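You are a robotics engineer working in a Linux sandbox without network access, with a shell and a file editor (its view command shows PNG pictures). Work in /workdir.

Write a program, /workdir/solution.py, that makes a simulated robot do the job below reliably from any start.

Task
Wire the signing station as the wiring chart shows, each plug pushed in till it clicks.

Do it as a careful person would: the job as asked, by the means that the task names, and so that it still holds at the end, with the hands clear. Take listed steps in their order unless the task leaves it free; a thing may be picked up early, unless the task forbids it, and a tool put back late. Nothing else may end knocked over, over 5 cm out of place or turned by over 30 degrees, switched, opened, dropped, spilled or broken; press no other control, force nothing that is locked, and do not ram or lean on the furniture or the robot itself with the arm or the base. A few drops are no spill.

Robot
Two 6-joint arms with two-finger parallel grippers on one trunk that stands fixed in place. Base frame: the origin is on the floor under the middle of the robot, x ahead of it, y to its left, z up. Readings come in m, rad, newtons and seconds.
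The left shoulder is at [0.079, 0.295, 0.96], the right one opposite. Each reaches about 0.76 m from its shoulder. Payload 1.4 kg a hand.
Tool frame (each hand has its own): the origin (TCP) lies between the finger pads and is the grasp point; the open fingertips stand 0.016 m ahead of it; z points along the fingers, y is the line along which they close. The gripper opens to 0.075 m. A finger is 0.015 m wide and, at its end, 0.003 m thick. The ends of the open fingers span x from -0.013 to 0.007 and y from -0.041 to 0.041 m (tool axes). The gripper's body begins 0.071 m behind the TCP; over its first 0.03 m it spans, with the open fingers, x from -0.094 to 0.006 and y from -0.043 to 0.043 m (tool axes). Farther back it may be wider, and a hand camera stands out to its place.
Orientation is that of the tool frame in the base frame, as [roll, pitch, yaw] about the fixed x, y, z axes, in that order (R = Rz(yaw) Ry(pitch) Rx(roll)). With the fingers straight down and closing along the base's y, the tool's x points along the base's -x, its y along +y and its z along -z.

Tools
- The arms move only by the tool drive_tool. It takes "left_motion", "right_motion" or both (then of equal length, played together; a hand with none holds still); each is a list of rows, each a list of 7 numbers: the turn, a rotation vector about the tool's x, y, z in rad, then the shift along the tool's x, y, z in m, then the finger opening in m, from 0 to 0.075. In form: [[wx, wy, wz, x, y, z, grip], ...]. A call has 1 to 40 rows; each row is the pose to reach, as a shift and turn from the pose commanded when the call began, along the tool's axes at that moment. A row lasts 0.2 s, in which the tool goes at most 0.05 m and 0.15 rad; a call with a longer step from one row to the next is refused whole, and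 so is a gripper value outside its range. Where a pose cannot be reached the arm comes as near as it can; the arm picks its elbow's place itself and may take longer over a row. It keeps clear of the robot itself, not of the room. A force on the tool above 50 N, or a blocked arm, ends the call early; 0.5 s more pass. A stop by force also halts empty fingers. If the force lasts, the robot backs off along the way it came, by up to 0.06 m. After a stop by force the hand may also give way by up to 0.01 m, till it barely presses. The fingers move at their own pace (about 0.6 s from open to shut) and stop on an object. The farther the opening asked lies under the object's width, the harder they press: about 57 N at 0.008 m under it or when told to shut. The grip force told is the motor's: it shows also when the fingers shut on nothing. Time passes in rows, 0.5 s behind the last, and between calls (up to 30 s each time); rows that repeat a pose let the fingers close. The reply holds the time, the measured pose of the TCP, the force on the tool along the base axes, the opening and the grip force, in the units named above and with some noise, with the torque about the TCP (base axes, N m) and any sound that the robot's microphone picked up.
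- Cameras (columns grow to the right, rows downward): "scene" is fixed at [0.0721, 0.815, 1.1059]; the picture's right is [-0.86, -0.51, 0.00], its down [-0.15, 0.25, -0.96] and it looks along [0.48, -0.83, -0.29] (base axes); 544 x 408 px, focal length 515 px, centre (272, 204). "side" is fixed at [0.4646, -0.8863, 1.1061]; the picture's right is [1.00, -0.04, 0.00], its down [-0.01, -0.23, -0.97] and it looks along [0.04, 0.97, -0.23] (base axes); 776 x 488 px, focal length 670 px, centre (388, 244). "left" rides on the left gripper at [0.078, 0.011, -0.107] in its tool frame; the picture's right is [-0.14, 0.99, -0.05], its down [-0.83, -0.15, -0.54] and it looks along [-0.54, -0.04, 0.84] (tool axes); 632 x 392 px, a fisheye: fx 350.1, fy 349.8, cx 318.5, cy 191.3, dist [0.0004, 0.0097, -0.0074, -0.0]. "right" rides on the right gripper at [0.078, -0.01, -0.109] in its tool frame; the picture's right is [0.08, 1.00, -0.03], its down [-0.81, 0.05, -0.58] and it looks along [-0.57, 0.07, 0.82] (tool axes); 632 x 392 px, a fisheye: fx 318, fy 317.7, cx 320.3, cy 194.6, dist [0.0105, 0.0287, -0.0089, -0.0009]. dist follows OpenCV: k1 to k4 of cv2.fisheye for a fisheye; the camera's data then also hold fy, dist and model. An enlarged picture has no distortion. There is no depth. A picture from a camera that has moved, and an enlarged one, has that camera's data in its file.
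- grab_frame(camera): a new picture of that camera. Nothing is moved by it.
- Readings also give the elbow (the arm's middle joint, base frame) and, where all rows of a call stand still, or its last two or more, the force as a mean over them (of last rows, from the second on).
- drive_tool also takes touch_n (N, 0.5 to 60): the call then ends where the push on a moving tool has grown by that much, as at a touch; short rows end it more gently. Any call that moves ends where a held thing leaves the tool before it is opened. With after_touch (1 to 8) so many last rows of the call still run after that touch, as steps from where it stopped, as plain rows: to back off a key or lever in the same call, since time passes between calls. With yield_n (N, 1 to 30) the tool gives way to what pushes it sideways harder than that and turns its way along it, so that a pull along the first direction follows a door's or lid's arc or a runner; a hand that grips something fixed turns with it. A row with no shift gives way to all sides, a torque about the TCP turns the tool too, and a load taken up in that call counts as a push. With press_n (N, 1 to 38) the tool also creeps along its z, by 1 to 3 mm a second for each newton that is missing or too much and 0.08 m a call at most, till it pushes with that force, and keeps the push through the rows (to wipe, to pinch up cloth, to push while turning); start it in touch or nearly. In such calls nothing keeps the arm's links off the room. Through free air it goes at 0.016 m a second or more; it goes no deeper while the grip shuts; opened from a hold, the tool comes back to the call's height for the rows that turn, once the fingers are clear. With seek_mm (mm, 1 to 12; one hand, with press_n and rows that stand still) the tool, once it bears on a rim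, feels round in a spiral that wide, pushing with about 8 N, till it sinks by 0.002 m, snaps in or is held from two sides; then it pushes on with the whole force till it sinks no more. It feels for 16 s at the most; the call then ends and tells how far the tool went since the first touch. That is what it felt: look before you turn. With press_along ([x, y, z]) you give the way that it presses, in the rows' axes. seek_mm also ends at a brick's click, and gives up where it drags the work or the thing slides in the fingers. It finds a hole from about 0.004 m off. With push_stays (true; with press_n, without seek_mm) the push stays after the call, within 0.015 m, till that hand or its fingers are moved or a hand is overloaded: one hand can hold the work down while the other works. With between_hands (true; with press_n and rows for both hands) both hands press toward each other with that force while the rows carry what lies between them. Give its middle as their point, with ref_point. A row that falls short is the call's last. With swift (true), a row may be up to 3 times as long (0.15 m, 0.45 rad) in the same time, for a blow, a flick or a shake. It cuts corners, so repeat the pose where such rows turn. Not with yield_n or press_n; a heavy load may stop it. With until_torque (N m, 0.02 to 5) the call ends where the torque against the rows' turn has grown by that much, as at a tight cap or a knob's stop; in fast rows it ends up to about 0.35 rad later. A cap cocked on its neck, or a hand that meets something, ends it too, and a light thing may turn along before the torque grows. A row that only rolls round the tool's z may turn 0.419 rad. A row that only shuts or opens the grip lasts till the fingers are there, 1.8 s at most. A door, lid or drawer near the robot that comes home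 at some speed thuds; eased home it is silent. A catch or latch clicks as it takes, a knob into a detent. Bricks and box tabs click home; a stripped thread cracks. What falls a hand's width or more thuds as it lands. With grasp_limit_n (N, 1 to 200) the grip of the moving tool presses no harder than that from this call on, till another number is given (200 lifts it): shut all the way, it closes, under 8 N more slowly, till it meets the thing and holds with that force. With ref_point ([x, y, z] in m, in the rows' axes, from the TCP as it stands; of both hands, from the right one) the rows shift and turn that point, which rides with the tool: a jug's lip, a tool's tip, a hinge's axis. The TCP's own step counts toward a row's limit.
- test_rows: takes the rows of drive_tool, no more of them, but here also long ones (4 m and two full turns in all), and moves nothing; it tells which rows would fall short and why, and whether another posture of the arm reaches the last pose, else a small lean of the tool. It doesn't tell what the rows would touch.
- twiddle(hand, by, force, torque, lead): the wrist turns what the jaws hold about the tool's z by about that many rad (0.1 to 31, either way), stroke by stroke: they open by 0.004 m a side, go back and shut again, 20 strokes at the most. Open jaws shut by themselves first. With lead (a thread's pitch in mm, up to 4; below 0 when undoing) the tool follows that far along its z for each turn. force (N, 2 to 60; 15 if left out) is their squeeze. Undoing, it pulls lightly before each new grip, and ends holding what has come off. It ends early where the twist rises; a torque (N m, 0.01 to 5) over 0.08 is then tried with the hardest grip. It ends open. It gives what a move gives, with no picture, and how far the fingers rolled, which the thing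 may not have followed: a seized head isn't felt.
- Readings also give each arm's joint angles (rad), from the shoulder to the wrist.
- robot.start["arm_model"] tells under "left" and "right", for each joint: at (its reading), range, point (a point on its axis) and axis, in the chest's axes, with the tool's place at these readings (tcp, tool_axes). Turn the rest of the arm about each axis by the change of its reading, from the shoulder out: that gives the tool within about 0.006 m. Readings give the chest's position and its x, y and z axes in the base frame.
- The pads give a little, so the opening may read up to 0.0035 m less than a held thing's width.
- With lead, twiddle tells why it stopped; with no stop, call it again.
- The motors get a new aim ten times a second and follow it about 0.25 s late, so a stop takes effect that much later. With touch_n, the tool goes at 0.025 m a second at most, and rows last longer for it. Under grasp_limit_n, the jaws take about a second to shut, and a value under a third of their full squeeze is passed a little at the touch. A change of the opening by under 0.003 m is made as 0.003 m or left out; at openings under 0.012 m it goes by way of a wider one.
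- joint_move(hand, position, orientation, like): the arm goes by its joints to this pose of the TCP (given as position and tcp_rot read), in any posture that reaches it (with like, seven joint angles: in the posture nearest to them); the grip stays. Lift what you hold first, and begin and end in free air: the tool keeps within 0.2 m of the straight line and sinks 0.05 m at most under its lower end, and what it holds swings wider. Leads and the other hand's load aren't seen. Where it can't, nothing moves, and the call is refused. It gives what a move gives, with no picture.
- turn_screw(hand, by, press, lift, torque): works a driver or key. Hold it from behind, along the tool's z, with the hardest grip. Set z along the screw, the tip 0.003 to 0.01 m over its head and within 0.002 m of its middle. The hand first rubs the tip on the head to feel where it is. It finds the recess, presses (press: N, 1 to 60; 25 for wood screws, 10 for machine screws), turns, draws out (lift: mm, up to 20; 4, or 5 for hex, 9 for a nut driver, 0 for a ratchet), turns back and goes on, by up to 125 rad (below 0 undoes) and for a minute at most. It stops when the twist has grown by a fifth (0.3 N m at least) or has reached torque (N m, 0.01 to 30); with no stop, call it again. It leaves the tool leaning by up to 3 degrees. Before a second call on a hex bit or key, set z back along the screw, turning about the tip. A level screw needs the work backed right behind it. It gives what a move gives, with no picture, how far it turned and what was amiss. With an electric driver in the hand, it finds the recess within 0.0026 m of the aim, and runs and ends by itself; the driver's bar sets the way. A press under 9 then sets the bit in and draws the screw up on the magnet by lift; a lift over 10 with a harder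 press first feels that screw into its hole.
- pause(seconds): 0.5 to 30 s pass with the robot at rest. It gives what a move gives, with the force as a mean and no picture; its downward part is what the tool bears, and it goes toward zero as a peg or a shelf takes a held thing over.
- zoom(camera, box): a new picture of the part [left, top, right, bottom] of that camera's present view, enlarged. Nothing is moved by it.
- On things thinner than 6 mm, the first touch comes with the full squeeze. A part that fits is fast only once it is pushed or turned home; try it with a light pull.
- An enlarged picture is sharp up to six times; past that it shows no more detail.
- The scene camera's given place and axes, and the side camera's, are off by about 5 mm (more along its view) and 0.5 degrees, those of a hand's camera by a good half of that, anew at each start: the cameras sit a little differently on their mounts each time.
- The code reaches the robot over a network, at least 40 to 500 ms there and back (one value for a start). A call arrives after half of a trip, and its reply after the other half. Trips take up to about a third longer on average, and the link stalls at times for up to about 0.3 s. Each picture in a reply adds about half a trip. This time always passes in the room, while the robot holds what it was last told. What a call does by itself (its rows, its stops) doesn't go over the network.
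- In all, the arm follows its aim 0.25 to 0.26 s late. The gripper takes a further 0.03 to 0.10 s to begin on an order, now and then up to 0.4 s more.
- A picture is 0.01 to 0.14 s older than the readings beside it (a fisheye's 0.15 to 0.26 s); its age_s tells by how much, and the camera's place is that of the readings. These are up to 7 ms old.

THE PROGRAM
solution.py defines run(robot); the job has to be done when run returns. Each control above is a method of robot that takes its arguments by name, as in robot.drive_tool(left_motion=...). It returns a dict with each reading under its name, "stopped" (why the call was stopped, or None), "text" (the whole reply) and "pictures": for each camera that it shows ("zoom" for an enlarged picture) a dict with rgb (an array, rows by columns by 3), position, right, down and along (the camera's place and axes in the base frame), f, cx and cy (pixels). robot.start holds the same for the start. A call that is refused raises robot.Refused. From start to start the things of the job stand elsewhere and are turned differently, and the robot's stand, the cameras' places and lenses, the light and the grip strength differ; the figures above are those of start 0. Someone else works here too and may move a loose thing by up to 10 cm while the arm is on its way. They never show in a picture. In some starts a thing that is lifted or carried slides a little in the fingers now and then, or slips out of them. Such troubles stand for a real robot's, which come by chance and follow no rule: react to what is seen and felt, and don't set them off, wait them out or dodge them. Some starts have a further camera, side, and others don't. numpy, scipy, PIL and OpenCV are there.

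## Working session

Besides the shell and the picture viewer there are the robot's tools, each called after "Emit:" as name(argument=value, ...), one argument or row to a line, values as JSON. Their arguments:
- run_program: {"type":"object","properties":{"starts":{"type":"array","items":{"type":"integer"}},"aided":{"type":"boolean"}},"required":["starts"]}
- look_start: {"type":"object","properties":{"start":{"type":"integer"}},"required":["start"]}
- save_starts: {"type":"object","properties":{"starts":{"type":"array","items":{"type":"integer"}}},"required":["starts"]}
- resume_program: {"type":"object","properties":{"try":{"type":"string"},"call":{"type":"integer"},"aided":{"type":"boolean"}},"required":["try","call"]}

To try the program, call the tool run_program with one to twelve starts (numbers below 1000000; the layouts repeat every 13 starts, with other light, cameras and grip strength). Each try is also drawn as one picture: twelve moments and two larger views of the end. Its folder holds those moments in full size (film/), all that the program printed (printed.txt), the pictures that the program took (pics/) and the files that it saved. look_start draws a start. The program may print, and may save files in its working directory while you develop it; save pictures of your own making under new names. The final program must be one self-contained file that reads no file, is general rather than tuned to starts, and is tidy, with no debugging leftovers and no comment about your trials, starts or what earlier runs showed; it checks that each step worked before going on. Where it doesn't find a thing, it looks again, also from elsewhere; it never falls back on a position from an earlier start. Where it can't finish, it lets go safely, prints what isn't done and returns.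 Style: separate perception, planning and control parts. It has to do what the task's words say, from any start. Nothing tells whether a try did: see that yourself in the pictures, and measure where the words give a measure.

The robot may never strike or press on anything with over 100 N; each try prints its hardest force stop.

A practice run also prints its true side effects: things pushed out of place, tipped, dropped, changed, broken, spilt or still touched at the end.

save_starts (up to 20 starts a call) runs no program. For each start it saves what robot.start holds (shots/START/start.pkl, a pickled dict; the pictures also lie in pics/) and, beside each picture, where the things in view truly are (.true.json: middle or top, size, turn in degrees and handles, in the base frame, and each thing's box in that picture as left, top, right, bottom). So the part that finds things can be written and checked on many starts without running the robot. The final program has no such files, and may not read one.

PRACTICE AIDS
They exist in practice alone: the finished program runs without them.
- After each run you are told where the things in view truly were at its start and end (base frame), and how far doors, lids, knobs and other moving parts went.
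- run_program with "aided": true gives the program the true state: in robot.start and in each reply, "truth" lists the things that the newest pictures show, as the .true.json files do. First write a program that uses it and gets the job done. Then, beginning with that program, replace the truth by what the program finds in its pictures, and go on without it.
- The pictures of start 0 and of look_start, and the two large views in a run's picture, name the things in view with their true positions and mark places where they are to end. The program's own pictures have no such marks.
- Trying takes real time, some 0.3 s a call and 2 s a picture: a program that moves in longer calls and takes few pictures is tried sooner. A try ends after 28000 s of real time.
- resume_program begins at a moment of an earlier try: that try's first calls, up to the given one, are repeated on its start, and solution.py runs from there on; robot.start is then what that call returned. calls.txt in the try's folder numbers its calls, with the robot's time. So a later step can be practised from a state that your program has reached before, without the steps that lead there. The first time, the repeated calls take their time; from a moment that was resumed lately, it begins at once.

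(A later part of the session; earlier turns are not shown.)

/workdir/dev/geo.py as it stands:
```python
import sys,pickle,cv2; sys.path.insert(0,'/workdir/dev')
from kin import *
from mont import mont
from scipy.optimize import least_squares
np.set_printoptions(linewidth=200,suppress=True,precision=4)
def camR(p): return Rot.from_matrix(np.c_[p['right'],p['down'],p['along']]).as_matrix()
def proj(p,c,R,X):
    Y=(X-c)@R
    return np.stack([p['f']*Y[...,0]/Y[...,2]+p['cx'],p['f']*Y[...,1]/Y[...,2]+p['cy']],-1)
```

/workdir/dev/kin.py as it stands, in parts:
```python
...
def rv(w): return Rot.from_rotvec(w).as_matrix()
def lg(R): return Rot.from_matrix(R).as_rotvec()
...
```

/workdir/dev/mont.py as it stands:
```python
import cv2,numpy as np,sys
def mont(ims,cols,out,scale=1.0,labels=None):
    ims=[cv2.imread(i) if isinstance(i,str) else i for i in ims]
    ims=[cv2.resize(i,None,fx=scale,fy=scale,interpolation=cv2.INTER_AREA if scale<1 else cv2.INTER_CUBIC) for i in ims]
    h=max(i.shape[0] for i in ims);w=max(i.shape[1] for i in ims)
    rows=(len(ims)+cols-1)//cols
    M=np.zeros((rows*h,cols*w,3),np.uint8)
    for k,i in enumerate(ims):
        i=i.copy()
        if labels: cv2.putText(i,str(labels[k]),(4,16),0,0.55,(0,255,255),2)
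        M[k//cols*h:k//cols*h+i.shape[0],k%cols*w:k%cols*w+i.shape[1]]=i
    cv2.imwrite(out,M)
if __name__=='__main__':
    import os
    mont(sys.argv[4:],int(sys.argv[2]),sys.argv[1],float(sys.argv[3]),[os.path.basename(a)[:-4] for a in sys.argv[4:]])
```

View /workdir/v/a.png

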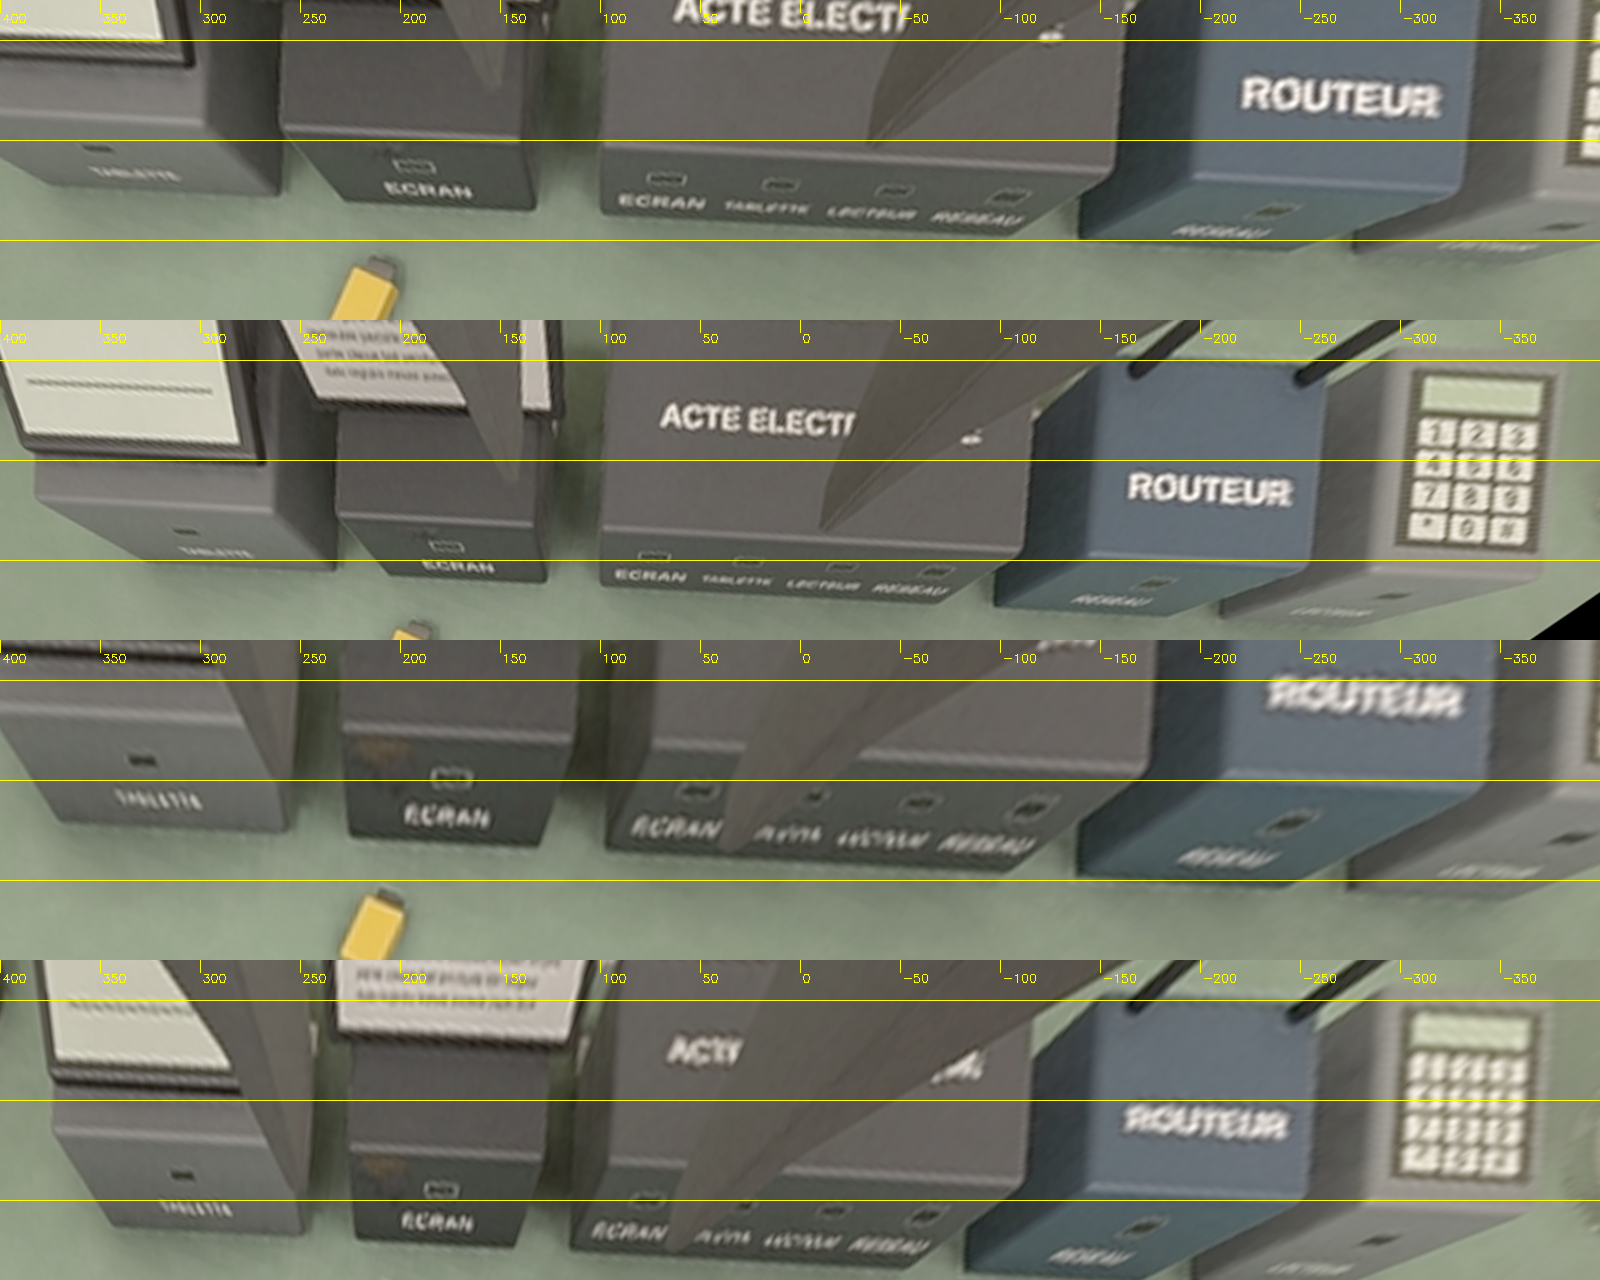

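```bash
cd /workdir; cat > dev/an5.py <<'E'
from geo import *
LOG=pickle.load(open('runs/004_start0/log.pkl','rb'));st=LOG[0]['r']
P=[];gap={}
for e in LOG:
    if e['kind']=='move': gap[e['side']]=e['r'][e['side']+'_finger_gap']
    if e['kind']=='pic': P.append((e['pic'],e['cam'],gap[e['cam']]))
def mount(side):
    R=Rot.from_euler('xyz',st[side+'_tcp_rot']).as_matrix();p=st['pictures'][side]
    return R.T@(p['position']-st[side+'_position']),R.T@camR(p)
# z, xmin, xmax, thickness
SEC=[(.016,-.004,.003,.003),(0.0,-.013,.006,.008),(-.02,-.025,.007,.016),(-.045,-.045,.007,.026),(-.071,-.094,.007,.034)]
out=[]
for i in (13,15,17,45,47,49):
    p,side,g=P[i];c,R=mount(side);im=(255*(p['rgb'][...,::-1]/255.)**.55).astype(np.uint8).copy()
    for s in (1,-1):
        for z,a,b,t in SEC:
            X=np.array([[a,s*g/2,z],[b,s*g/2,z],[b,s*(g/2+t),z],[a,s*(g/2+t),z]])
            cv2.polylines(im,[proj(p,c,R,X).round().astype(np.int32)],True,(0,255,255))
    out.append(im[::-1,::-1][:430].copy());print(g,c)
mont(out,3,'v/a.png')
E
python3 dev/an5.py
```

```text
0.0749 [ 0.0776  0.0126 -0.1075]
0.0349 [ 0.0776  0.0126 -0.1075]
0.0 [ 0.0776  0.0126 -0.1075]
0.0749 [ 0.0778 -0.0104 -0.1092]
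0.0349 [ 0.0778 -0.0104 -0.1092]
0.0 [ 0.0778 -0.0104 -0.1092]
```

View /workdir/v/a.png

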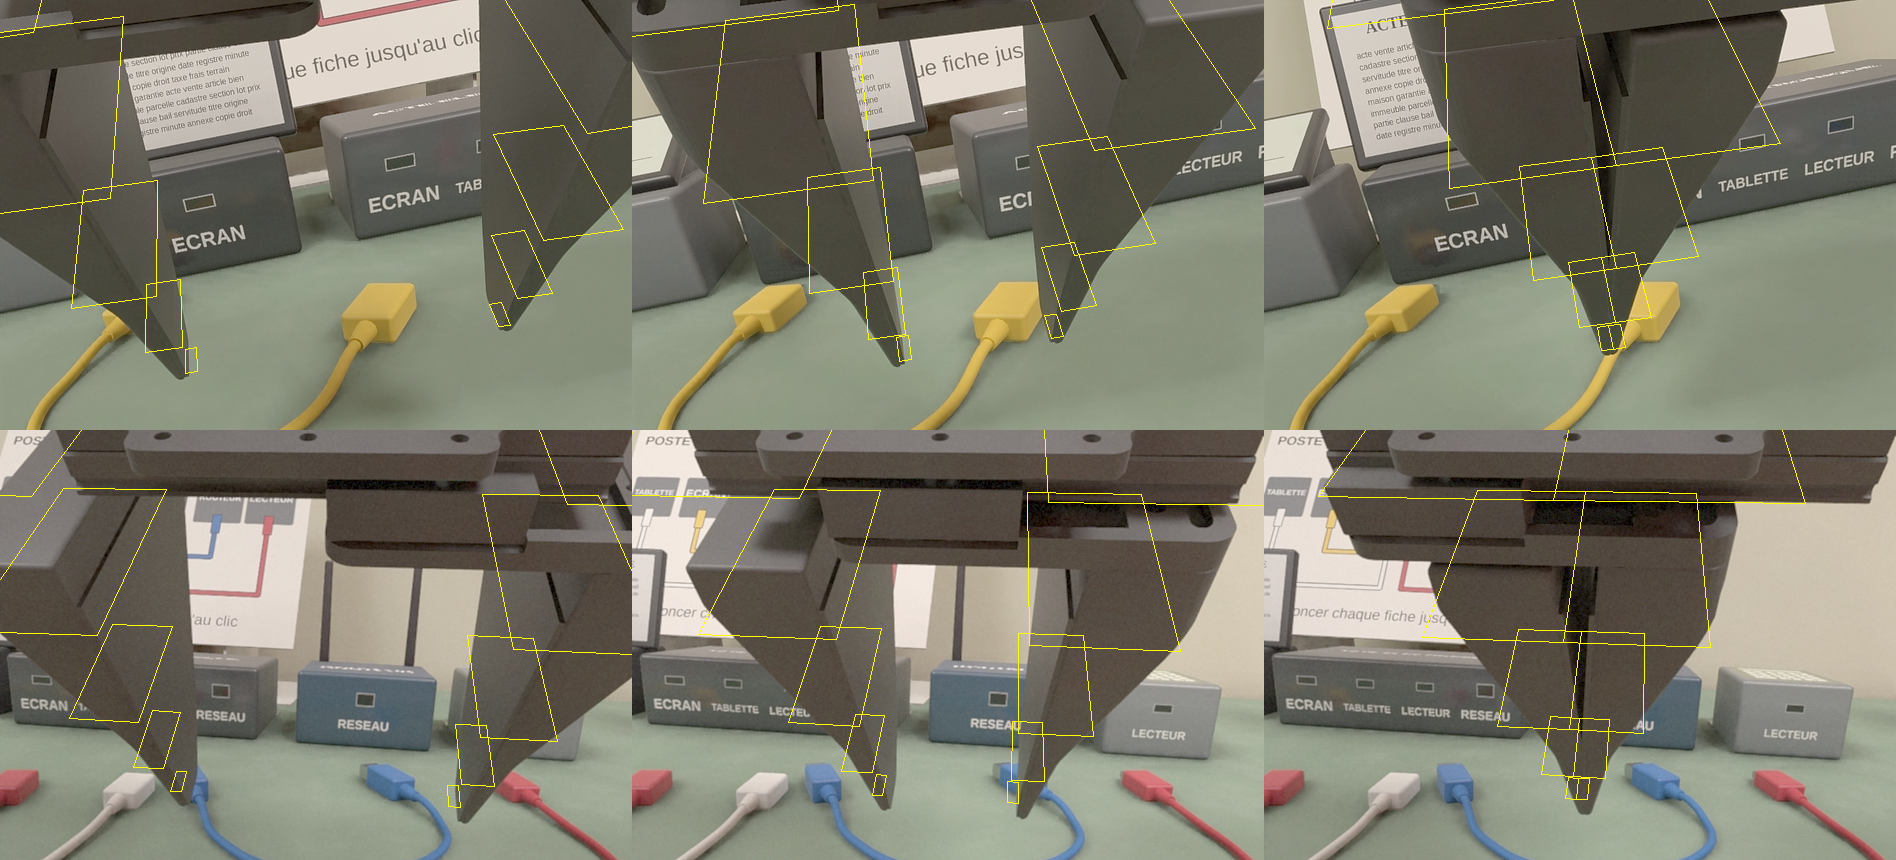

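```bash
cd /workdir; cat > dev/edge.py <<'E'
from geo import *
from scipy import ndimage as ndi
SEC=[(.017,-.004,.004,.003),(0.0,-.013,.006,.006),(-.02,-.028,.007,.013),(-.045,-.06,.009,.025),(-.06,-.094,.012,.03)]
def grip_mask(p,c,R,g,margin=.004):
    m=np.zeros(p['rgb'].shape[:2],np.uint8)
    H=[np.array([[x,s*(g/2+y),z] for z,a,b,t in SEC for x in (a,b) for y in (0,t)]) for s in (1,-1)]
    H.append(np.array([[x,y,z] for x in (-.094,.012) for y in (-.055,.055) for z in (-.05,-.09)]))
    H.append(np.array([[x,y,z] for x in (-.08,-.02) for y in (-.035,.035) for z in (-.09,-.165)]))
    for X in H: cv2.fillConvexPoly(m,cv2.convexHull(np.clip(proj(p,c,R,X),-5e3,5e3).astype(np.int32)),1)
    return cv2.distanceTransform(1-m,cv2.DIST_L2,3)-margin*p['f']/.13
def box_edges(lo,hi,r,C,step,which):
    out=[]
    for ax,a,sa,b,sb in which:
        n=max(3,int((hi[ax]-lo[ax])/step));P=np.zeros((n,3))
        P[:,ax]=np.linspace(lo[ax]+.005,hi[ax]-.005,n)
        P[:,a]=hi[a]-r if sa>0 else lo[a]+r;P[:,b]=hi[b]-r if sb>0 else lo[b]+r
        va,vb=(C[a]-P[0,a])*sa,(C[b]-P[0,b])*sb;h=np.hypot(va,vb)
        if va>0 and vb>0: m=(.707,.707);kind=1
        elif va>0: m=(-vb/h,va/h);kind=0
        elif vb>0: m=(vb/h,-va/h);kind=0
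        else: m=(0,0);kind=-1
        P[:,a]+=r*m[0]*sa;P[:,b]+=r*m[1]*sb
        out.append((P,np.tile(np.eye(3)[ax],(n,1)),np.full(n,kind)))
    return out
def hidden(X,C,lo,hi):
    D=C-X;D=np.where(np.abs(D)<1e-9,1e-9,D);a=(lo-X)/D;b=(hi-X)/D
    t0=np.minimum(a,b).max(1);t1=np.maximum(a,b).min(1)
    return (t1>np.maximum(t0,0))&(t0<1)
W=[(1,0,-1,2,-1),(1,0,-1,2,1),(2,0,-1,1,1),(2,0,-1,1,-1),(0,1,1,2,-1),(0,1,-1,2,-1),(0,1,1,2,1),(0,1,-1,2,1)]
# y,width,height,x ; sockets y,z,w,h
DEV=np.array([[.319,.115,.054,0],[.182,.095,.054,0],[0,.204,.054,0],[-.188,.105,.054,0],[-.315,.085,.054,0]])
SOC=np.array([[.319,.036,.013,.006],[.182,.036,.016,.007],[.072,.036,.016,.007],[.024,.036,.013,.006],[-.024,.036,.013,.006],[-.072,.036,.013,.01],[-.188,.036,.013,.01],[-.315,.036,.013,.006]])
OWN=[0,1,2,2,2,2,3,4]
def model(C,dev,soc,r=.003):
    out=[];ids=[]
    for k,(y,w,h,x) in enumerate(dev):
        lo=np.array([x,y-w/2,0]);hi=np.array([x+.05,y+w/2,h])
        for j,wh in enumerate(W):
            L=(hi-lo)[wh[0]];L0=[.05,DEV[k,1],.054][wh[0]]
            e=box_edges(lo,hi,r,C,L/(int(L0/.006)+.5),[wh]);out+=e;ids.append(np.full(len(e[0][0]),k*10+j))
    for k,(y,z,w,h) in enumerate(soc):
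        x=dev[OWN[k],3]
        for s in (1,-1):
            t=np.linspace(-.3,.3,4);out.append((np.c_[0*t+x,y+t*w,0*t+z+s*h/2],np.tile([0,1.,0],(4,1)),np.full(4,2)));ids.append(np.full(4,100+k))
            t=np.linspace(-.15,.15,3);out.append((np.c_[0*t+x,0*t+y+s*w/2,z+t*h],np.tile([0,0,1.],(3,1)),np.full(3,2)));ids.append(np.full(3,110+k))
    return [np.concatenate([o[i] for o in out]) for i in range(3)]+[np.concatenate(ids)]
def match(p,c,R,dev,soc,L,clear):
    X,T,K,ids=model(c,dev,soc)
    d=((X-c)@R)[:,2];u=proj(p,c,R,X);t=proj(p,c,R,X+T*1e-3)-u;t/=np.linalg.norm(t,axis=1)[:,None];n=np.c_[-t[:,1],t[:,0]]
    ok=(K>=0)&(d>.03)&(u>4).all(1)&(u<627).all(1)
    for y,w,h,x in dev: ok&=~hidden(X,c,np.array([x+.002,y-w/2+.002,.002]),np.array([.08,y+w/2-.002,h-.002]))
    ui=np.clip(np.nan_to_num(u),0,631).astype(int);ok&=clear[ui[:,1],ui[:,0]]>min(L,4)
    ok&=(K!=2)|((p['f']/d>1500)&(L<=4))
    i=np.flatnonzero(ok);s=np.arange(-2*L-6,2*L+7)*.5
    G=(u[i,None,None]+s[None,:,None,None]*n[i,None,None]+np.arange(-2,3)[None,None,:,None]*t[i,None,None]).astype(np.float32)
    pr=cv2.remap(np.sqrt(p['rgb'].astype(np.float32)),G.reshape(len(i),-1,2),None,cv2.INTER_CUBIC,borderMode=cv2.BORDER_REPLICATE).reshape(len(i),len(s),5,3).mean(2)
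    g=np.linalg.norm(ndi.gaussian_filter1d(pr,1.5,axis=1,order=1),axis=2)
    rd=-ndi.gaussian_filter1d(pr.sum(2)-pr.sum(2).mean(1)[:,None],1.5,axis=1,order=2)*2
    g=np.where(K[i,None]==2,rd,g)
    pk=np.zeros_like(g);pk[:,1:-1]=np.where((g[:,1:-1]>g[:,:-2])&(g[:,1:-1]>=g[:,2:]),g[:,1:-1],0)
    sc=pk*np.exp(-.5*(s/L)**2)*(np.abs(s)<=L);j=np.clip(sc.argmax(1),1,len(s)-2);a=np.arange(len(i))
    off=s[j]+.25*(g[a,j-1]-g[a,j+1])/(g[a,j-1]-2*g[a,j]+g[a,j+1]-1e-9)
    good=sc[a,j]>.08
    i=i[good];return i,u[i]+off[good,None]*n[i],n[i]
def pose(c,R,v): 
    piv=c+R[:,2]*.2;Q=rv(v[3:]);return piv+v[:3]+Q@(c-piv),Q@R
def resid(p,c,R,dev,soc,m,r=.003):
    X,T,K,ids=model(c,dev,soc,r);i,u,n=m
    return ((proj(p,c,R,X[i])-u)*n).sum(1)*np.where(K[i]==1,.35,1)
def fit(p,c,R,dev,soc,clear,Ls=(16,12,8,6,4,3,3)):
    for L in Ls:
        m=match(p,c,R,dev,soc,L,clear);X,T,K,ids=model(c,dev,soc);i,u,n=m;w=np.where(K[i]==1,.35,1)
        s=least_squares(lambda v:np.r_[((proj(p,*pose(c,R,v),X[i])-u)*n).sum(1)*w,v[:3]/.01*L,v[3:]/.04*L],np.zeros(6),loss='cauchy',f_scale=L/4,x_scale=.01)
        c,R=pose(c,R,s.x)
    return c,R,m
def draw(p,c,R,dev,soc,m):
    im=(255*(p['rgb'][...,::-1]/255.)**.6).astype(np.uint8).copy()
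    X=model(c,dev,soc)[0];e=resid(p,c,R,dev,soc,m)
    for q,r in zip(proj(p,c,R,X[m[0]]),e): cv2.circle(im,tuple(q.round().astype(int)),1,(0,255,0) if abs(r)<.7 else (0,0,255),-1)
    return im[::-1,::-1].copy()
def load(f):
    LOG=pickle.load(open(f,'rb'));st=LOG[0]['r'];P=[];last={}
    for e in LOG:
        if e['kind']=='move': last[e['side']]=e
        if e['kind']=='pic' and e['box'] is not None:
            side=e['cam'];R=Rot.from_euler('xyz',st[side+'_tcp_rot']).as_matrix();p=st['pictures'][side]
            mc,mR=R.T@(p['position']-st[side+'_position']),R.T@camR(p)
            e['mount']=mc,mR;e['move']=last[side];e['clear']=grip_mask(e['pic'],mc,mR,last[side]['r'][side+'_finger_gap']);P.append(e)
    return st,P
E
cat > dev/an6.py <<'E'
from edge import *
st,P=load('runs/004_start0/log.pkl')
Rs=rv([0,0,np.radians(12.4)]);o=np.array([.558,.1,.738])
err={'left':np.radians([2.5,-2,-3.2]),'right':np.zeros(3)}
rng=np.random.default_rng(0)
out=[]
for k,e in enumerate(P):
    p=e['pic'];mc,mR=e['mount'];R=camR(p);Rt=R@mR.T;tcp=p['position']-Rt@mc
    best=None
    for tr in range(12):
        Q=rv(err[e['cam']]+(tr>0)*rng.normal(size=3)*.03);c0=Rs.T@(tcp+Q@(p['position']-tcp)-o+(tr>0)*rng.normal(size=3)*.005);R0=Rs.T@Q@R
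        c,R1,m=fit(p,c0,R0,DEV,SOC,e['clear']);r=resid(p,c,R1,DEV,SOC,m);sc=(np.abs(r)<1).sum()
        if best is None or sc>best[0]: best=(sc,len(r),c,R1,m)
        if tr>=2 and best[0]>.7*best[1]:break
    sc,n,c,R1,m=best;e['fit']=(c,R1)
    w=lg(Rs@R1@R.T);err[e['cam']]=w
    print(k,e['cam'],sc,n,np.degrees(w).round(1),((Rs@(c-R1@mR.T@mc)+o-tcp)*1e3).round(1))
    out.append(draw(p,c,R1,DEV,SOC,m)[120:450])
pickle.dump((st,P),open('v/fit0.pkl','wb'))
mont([out[i] for i in (2,5,12,20,43,50)],3,'v/a.png')
E
time python3 dev/an6.py | awk 'NR%3==1'
```

```text
0 left 296 322 [ 2.2 -2.4 -3.1] [-6.5  0.9 -4.8]
3 left 118 135 [ 4.3 -0.5  0. ] [ 0.4 -3.3 -3.2]
6 left 210 243 [ 3.9 -5.  -1.5] [-2.9 -5.5 -4.4]
9 left 46 47 [ 4.2 -5.3 -2.4] [ -3.1   3.5 -16.2]
12 left 40 43 [ 3.3 -3.9 -2.7] [-8.6 -0.8 -5.8]
15 left 36 38 [ 3.7 -0.4  0.9] [ -0.3 -16.4   4.5]
18 left 119 146 [ 10.2 -15.2   6.6] [  1.8 -12.7 -20.9]
21 left 70 94 [ 11.4 -19.7   9.1] [ 4.8  6.3 -8.5]
24 left 84 103 [ 13.7 -23.8   9.8] [-1.1 -7.2  4.6]
27 left 79 99 [ 16.2 -26.6  22.6] [  1.8 -11.6  -5.2]
30 left 54 66 [ 11.3 -24.1  23.4] [ 1.4 -1.3  8.8]
33 right 327 368 [ 0.  -3.   1.4] [-6.6  1.4  5.6]
36 right 284 327 [-0.3 -2.3  0.9] [-8.9  2.5  6.5]
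39 right 312 347 [-0.5 -2.9  1.4] [-1.2 -7.5  7.1]
42 right 208 224 [ 0.3 -3.   2.6] [ 3.  -3.5  0.5]
45 right 82 97 [ 0.3 -4.2  1.4] [-10.1  -3.5  -2.6]
48 right 213 259 [-1.4 -3.2 -1.6] [ 2.  11.3 -2. ]
51 right 238 296 [ 0.5 -6.4  0.8] [-14.    1.4  -7.7]
54 right 242 299 [ 0.4 -6.2  1.1] [-15.9   4.3  -5.6]
57 right 216 243 [ 0.5 -6.   1.5] [-10.4   1.   -8.7]
60 right 227 273 [ 0.  -4.2  0.6] [-10.5   4.   -0.1]
real	0m17.304s
user	0m17.056s
sys	0m0.570s
```

View /workdir/v/a.png

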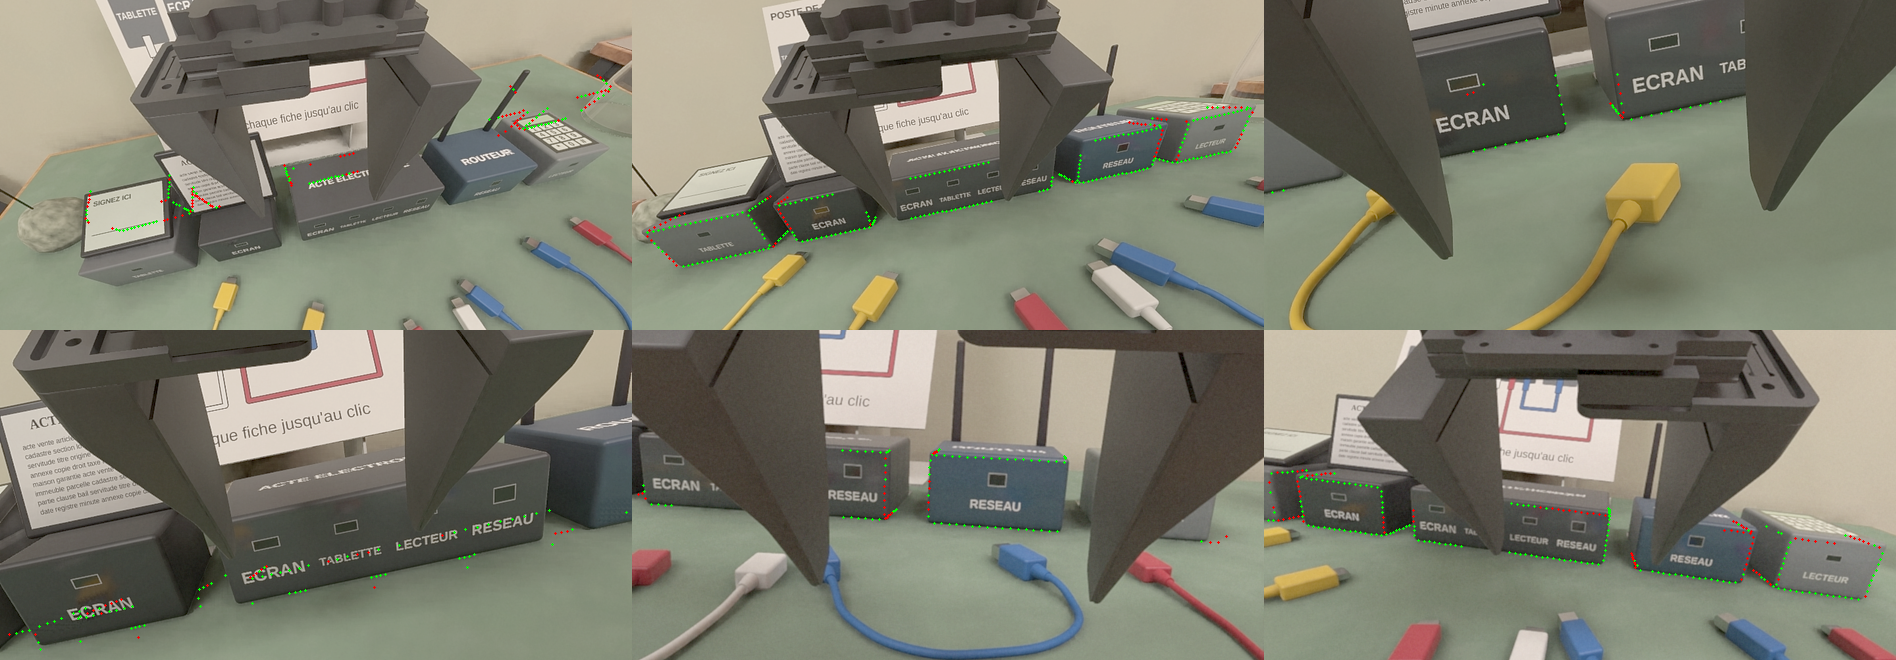

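```bash
cd /workdir; cat >> dev/edge.py <<'E'
def tableness(rgb):
    f=cv2.GaussianBlur(rgb.astype(np.float32),(0,0),1.0)
    top=f[:200].reshape(-1,3);tc=np.median(top,0)
    n=f/tc*np.float32([.8,1,.8])
    return np.clip((n[...,1]-np.maximum(n[...,0],n[...,2]))/.2,0,.7)/.7
def foot(c,dev):
    X=[];T=[];N=[]
    for y,w,h,x in dev:
        for t in np.arange(-w/2+.004,w/2-.003,.005): X.append([x+.001,y+t,0]);T.append([0,1,0]);N.append([-1,0,0])
        for s in (1,-1):
            if (c[1]-y)*s>w/2:
                for t in np.arange(.004,.05,.005): X.append([x+t,y+s*w/2,0]);T.append([1,0,0]);N.append([0,s,0])
            else:
                for t in np.arange(.003,.045,.003): X.append([x+.001,y+s*w/2,t]);T.append([0,0,1]);N.append([0,s,0])
    X,T,N=map(np.array,(X,T,N));Y=X+N*.003;G=c+(Y-c)*(c[2]/np.maximum(c[2]-Y[:,2],1e-3))[:,None];ok=G[:,0]<.09
    for y,w,h,x in dev: ok&=~hidden(G,c,np.array([x+.001,y-w/2,0]),np.array([.08,y+w/2,h]))
    return X[ok],T[ok],N[ok]
def coarse(p,c,R,dev,clear,G,Ls=(40,30,20,14,10,7,5,4)):
    for L in Ls:
        X,T,N=foot(c,dev);d=((X-c)@R)[:,2];u=proj(p,c,R,X);t=proj(p,c,R,X+T*1e-3)-u;t/=np.linalg.norm(t,axis=1)[:,None];n=np.c_[-t[:,1],t[:,0]]
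        n*=np.sign(((proj(p,c,R,X+N*1e-3)-u)*n).sum(1))[:,None]
        ui=np.clip(u,0,631).astype(int);i=np.flatnonzero((d>.03)&(u>4).all(1)&(u<627).all(1)&(clear[ui[:,1],ui[:,0]]>3))
        if len(i)<8: return c,R,0,1
        s=np.arange(-L-6,L+7.);M=(u[i,None]+s[None,:,None]*n[i,None]).astype(np.float32)
        g=ndi.gaussian_filter1d(cv2.remap(G,M,None,cv2.INTER_LINEAR,borderMode=cv2.BORDER_REPLICATE),2,axis=1,order=1)*5*(cv2.remap(clear,M,None,cv2.INTER_NEAREST)>0)
        j=(g*np.exp(-.5*(s/L)**2)).argmax(1);ok=g[np.arange(len(i)),j]>.2;tot=len(i);i=i[ok];U=u[i]+s[j[ok],None]*n[i]
        so=least_squares(lambda v:np.r_[((proj(p,*pose(c,R,v),X[i])-U)*n[i]).sum(1),v[:3]/.02*L/4,v[3:]/.06*L/4],np.zeros(6),loss='soft_l1',f_scale=L/4,x_scale=.01)
        c,R=pose(c,R,so.x)
    return c,R,(np.abs(so.fun[:-6])<2).sum(),tot
E
cat > dev/an6.py <<'E'
from edge import *
st,P=load('runs/004_start0/log.pkl')
P=[e for e in P if e['tag']!='fingers']
Rs=rv([0,0,np.radians(12.4)]);o=np.array([.558,.1,.738])
err={'left':np.radians([3,-3,-2.5]),'right':np.radians([0,-3.5,1.3])}
for k,e in enumerate(P):
    p=e['pic'];mc,mR=e['mount'];R=camR(p);Rt=R@mR.T;tcp=p['position']-Rt@mc;G=tableness(p['rgb'])
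    Q=rv(err[e['cam']]);c0=Rs.T@(tcp+Q@(p['position']-tcp)-o);R0=Rs.T@Q@R
    c,R1,a,b=coarse(p,c0,R0,DEV,e['clear'],G);e['fit']=c,R1;e['co']=a,b
dev,soc=DEV.copy(),SOC.copy();rr=.003
from scipy.sparse import lil_matrix
for it,Ls in enumerate([(8,6,4),(6,4,4),(4,4,3),(4,3,2),(3,2,2)]):
    for e in P:
        c,R,m=fit(e['pic'],*e['fit'],dev,soc,e['clear'],Ls);e['fit']=c,R;e['m']=m
    for gn in range(4):
        def unp(v): return dev+v[:20].reshape(5,4),soc+v[20:52].reshape(8,4),rr+v[52]
        H=np.diag(np.full(53,1/.005**2));b=np.zeros(53)
        for k in (8,11): H[k,k]=1e14
        a=np.zeros(53);a[0]=1;a[16]=-1;H+=np.outer(a,a)*1e14
        for e in P:
            r0=resid(e['pic'],*e['fit'],dev,soc,e['m'],rr);w=1/np.sqrt(1+(r0/(Ls[-1]/4))**2)
            Jp=np.array([(resid(e['pic'],*pose(*e['fit'],v),dev,soc,e['m'],rr)-r0)/1e-6 for v in np.eye(6)*1e-6]).T*w[:,None]
            Jg=np.array([(resid(e['pic'],*e['fit'],*unp(v)[:2],e['m'],unp(v)[2])-r0)/1e-6 for v in np.eye(53)*1e-6]).T*w[:,None]
            Pi=np.linalg.solve(Jp.T@Jp+np.eye(6)*10,Jp.T);A=Jg-Jp@Pi@Jg;H+=A.T@A;b+=A.T@(r0*w);e['lin']=Pi,Jg,r0*w
        v=-np.linalg.solve(H,b);dev,soc,rr=unp(v)
        for e in P: Pi,Jg,r=e['lin'];e['fit']=pose(*e['fit'],-Pi@(r+Jg@v))
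print(dev*1e3,soc*1e3,rr,sep='\n');out=[]
for k,e in enumerate(P):
    p=e['pic'];mc,mR=e['mount'];R=camR(p);Rt=R@mR.T;tcp=p['position']-Rt@mc;c,R1=e['fit'];r=resid(p,c,R1,dev,soc,e['m'])
    if k%2==0: print(k,e['cam'],*e['co'],(np.abs(r)<.7).sum(),len(r),np.degrees(lg(Rs@R1@R.T)).round(1),((Rs@(c-R1@mR.T@mc)+o-tcp)*1e3).round(1))
    out.append(draw(p,c,R1,dev,soc,e['m'])[120:450])
pickle.dump((st,P,dev,soc),open('v/fit0.pkl','wb'))
mont([out[i] for i in (2,5,7,15,33,45)],3,'v/a.png')
E
time python3 dev/an6.py
```

```text
[[ 323.9131  117.5184   54.0084   -1.0219]
 [ 185.5819   96.7847   51.6747   -0.4612]
 [  -0.      206.6127   51.4837    0.    ]
 [-188.0957  104.7261   51.0627   -0.7311]
 [-310.0869   78.7279   51.094    -1.4548]]
[[ 319.       36.       13.        6.    ]
 [ 189.2856   33.9239   16.3388    5.9684]
 [  75.046    33.9149   16.4306    5.9915]
 [  23.7659   33.8506   14.321     6.0119]
 [ -27.9345   33.5981   14.5997    5.9015]
 [ -79.0523   33.7652   13.9397    9.2539]
 [-188.       36.       13.       10.    ]
 [-315.       36.       13.        6.    ]]
8.669927698787904e-05
0 left 182 193 216 321 [ 3.3 -3.6 -2.5] [-17.2  -2.6  -5. ]
2 left 210 213 245 352 [ 2.1  1.9 -2.6] [ 3.6 -4.   1.5]
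4 left 114 115 120 168 [  5.6 -15.1  -2.7] [-28.3  -7.4 -32. ]
6 left 130 131 150 199 [  7.  -17.5  -0.7] [ -7.4  -9.4 -23.3]
8 left 73 75 100 113 [  8.2 -17.6   1.6] [-23.    0.3 -28.3]
10 left 6 88 39 63 [  2.8 -28.    5.5] [-51.2  90.7 -82.1]
12 left 96 98 98 172 [  7.6 -19.9  -0.6] [-17.7  -8.1 -27.9]
14 left 68 68 82 92 [  8.3 -22.9  -0.6] [  2.6   2.9 -40. ]
16 left 93 94 89 154 [  8.  -20.4  -0.5] [-14.2  -8.3 -27.6]
18 left 99 99 124 169 [  7.7 -20.   -0.4] [-11.3  -6.7 -30.9]
20 left 78 84 88 156 [  7.5 -19.2  -1. ] [-13.6  -6.3 -22.9]
22 left 99 99 71 147 [  8.5 -23.7  -0.3] [-31.   -9.1 -32.8]
24 left 97 97 118 177 [  8.  -21.4  -0.8] [-25.  -11.4 -28.6]
26 right 209 218 314 366 [ 1.5 -2.9  2.7] [-5.4 -5.4  0.3]
28 right 210 216 304 362 [ 1.3 -2.9  2.3] [-3.9 -5.7  0.3]
30 right 153 154 215 268 [ 1.2 -4.   3.2] [-4.5 -3.7 -5.5]
32 right 176 181 257 321 [ 0.5 -3.4  2.3] [-9.8 -1.6  1.8]
34 right 159 172 252 331 [ 0.1 -2.9  2.4] [ 8.  -1.5  0.7]
36 right 126 129 152 241 [  3.6 -10.3  16.2] [ 53.4 -85.5 -42.4]
38 right 157 161 90 229 [ 0.2 -2.8  2. ] [-8.7 -3.9  2.8]
40 right 139 143 70 199 [ 0.2 -2.2  2.1] [-7.5 -2.1  4.2]
42 right 157 163 81 233 [ 0.2 -2.5  2.3] [-9.2 -2.8  4.2]
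44 right 137 146 236 270 [  3.5 -18.7   2.3] [-27.5  -4.5 -44.2]
46 right 147 151 222 260 [  3.6 -19.3   2.1] [-27.7  -6.  -45.1]
48 right 146 148 182 240 [  2.6 -13.7   2.4] [-11.   -5.1 -30.4]
50 right 139 147 202 242 [  3.3 -17.4   1.7] [-19.9  -4.3 -41.1]
real	1m37.159s
user	2m56.559s
sys	0m0.347s
```

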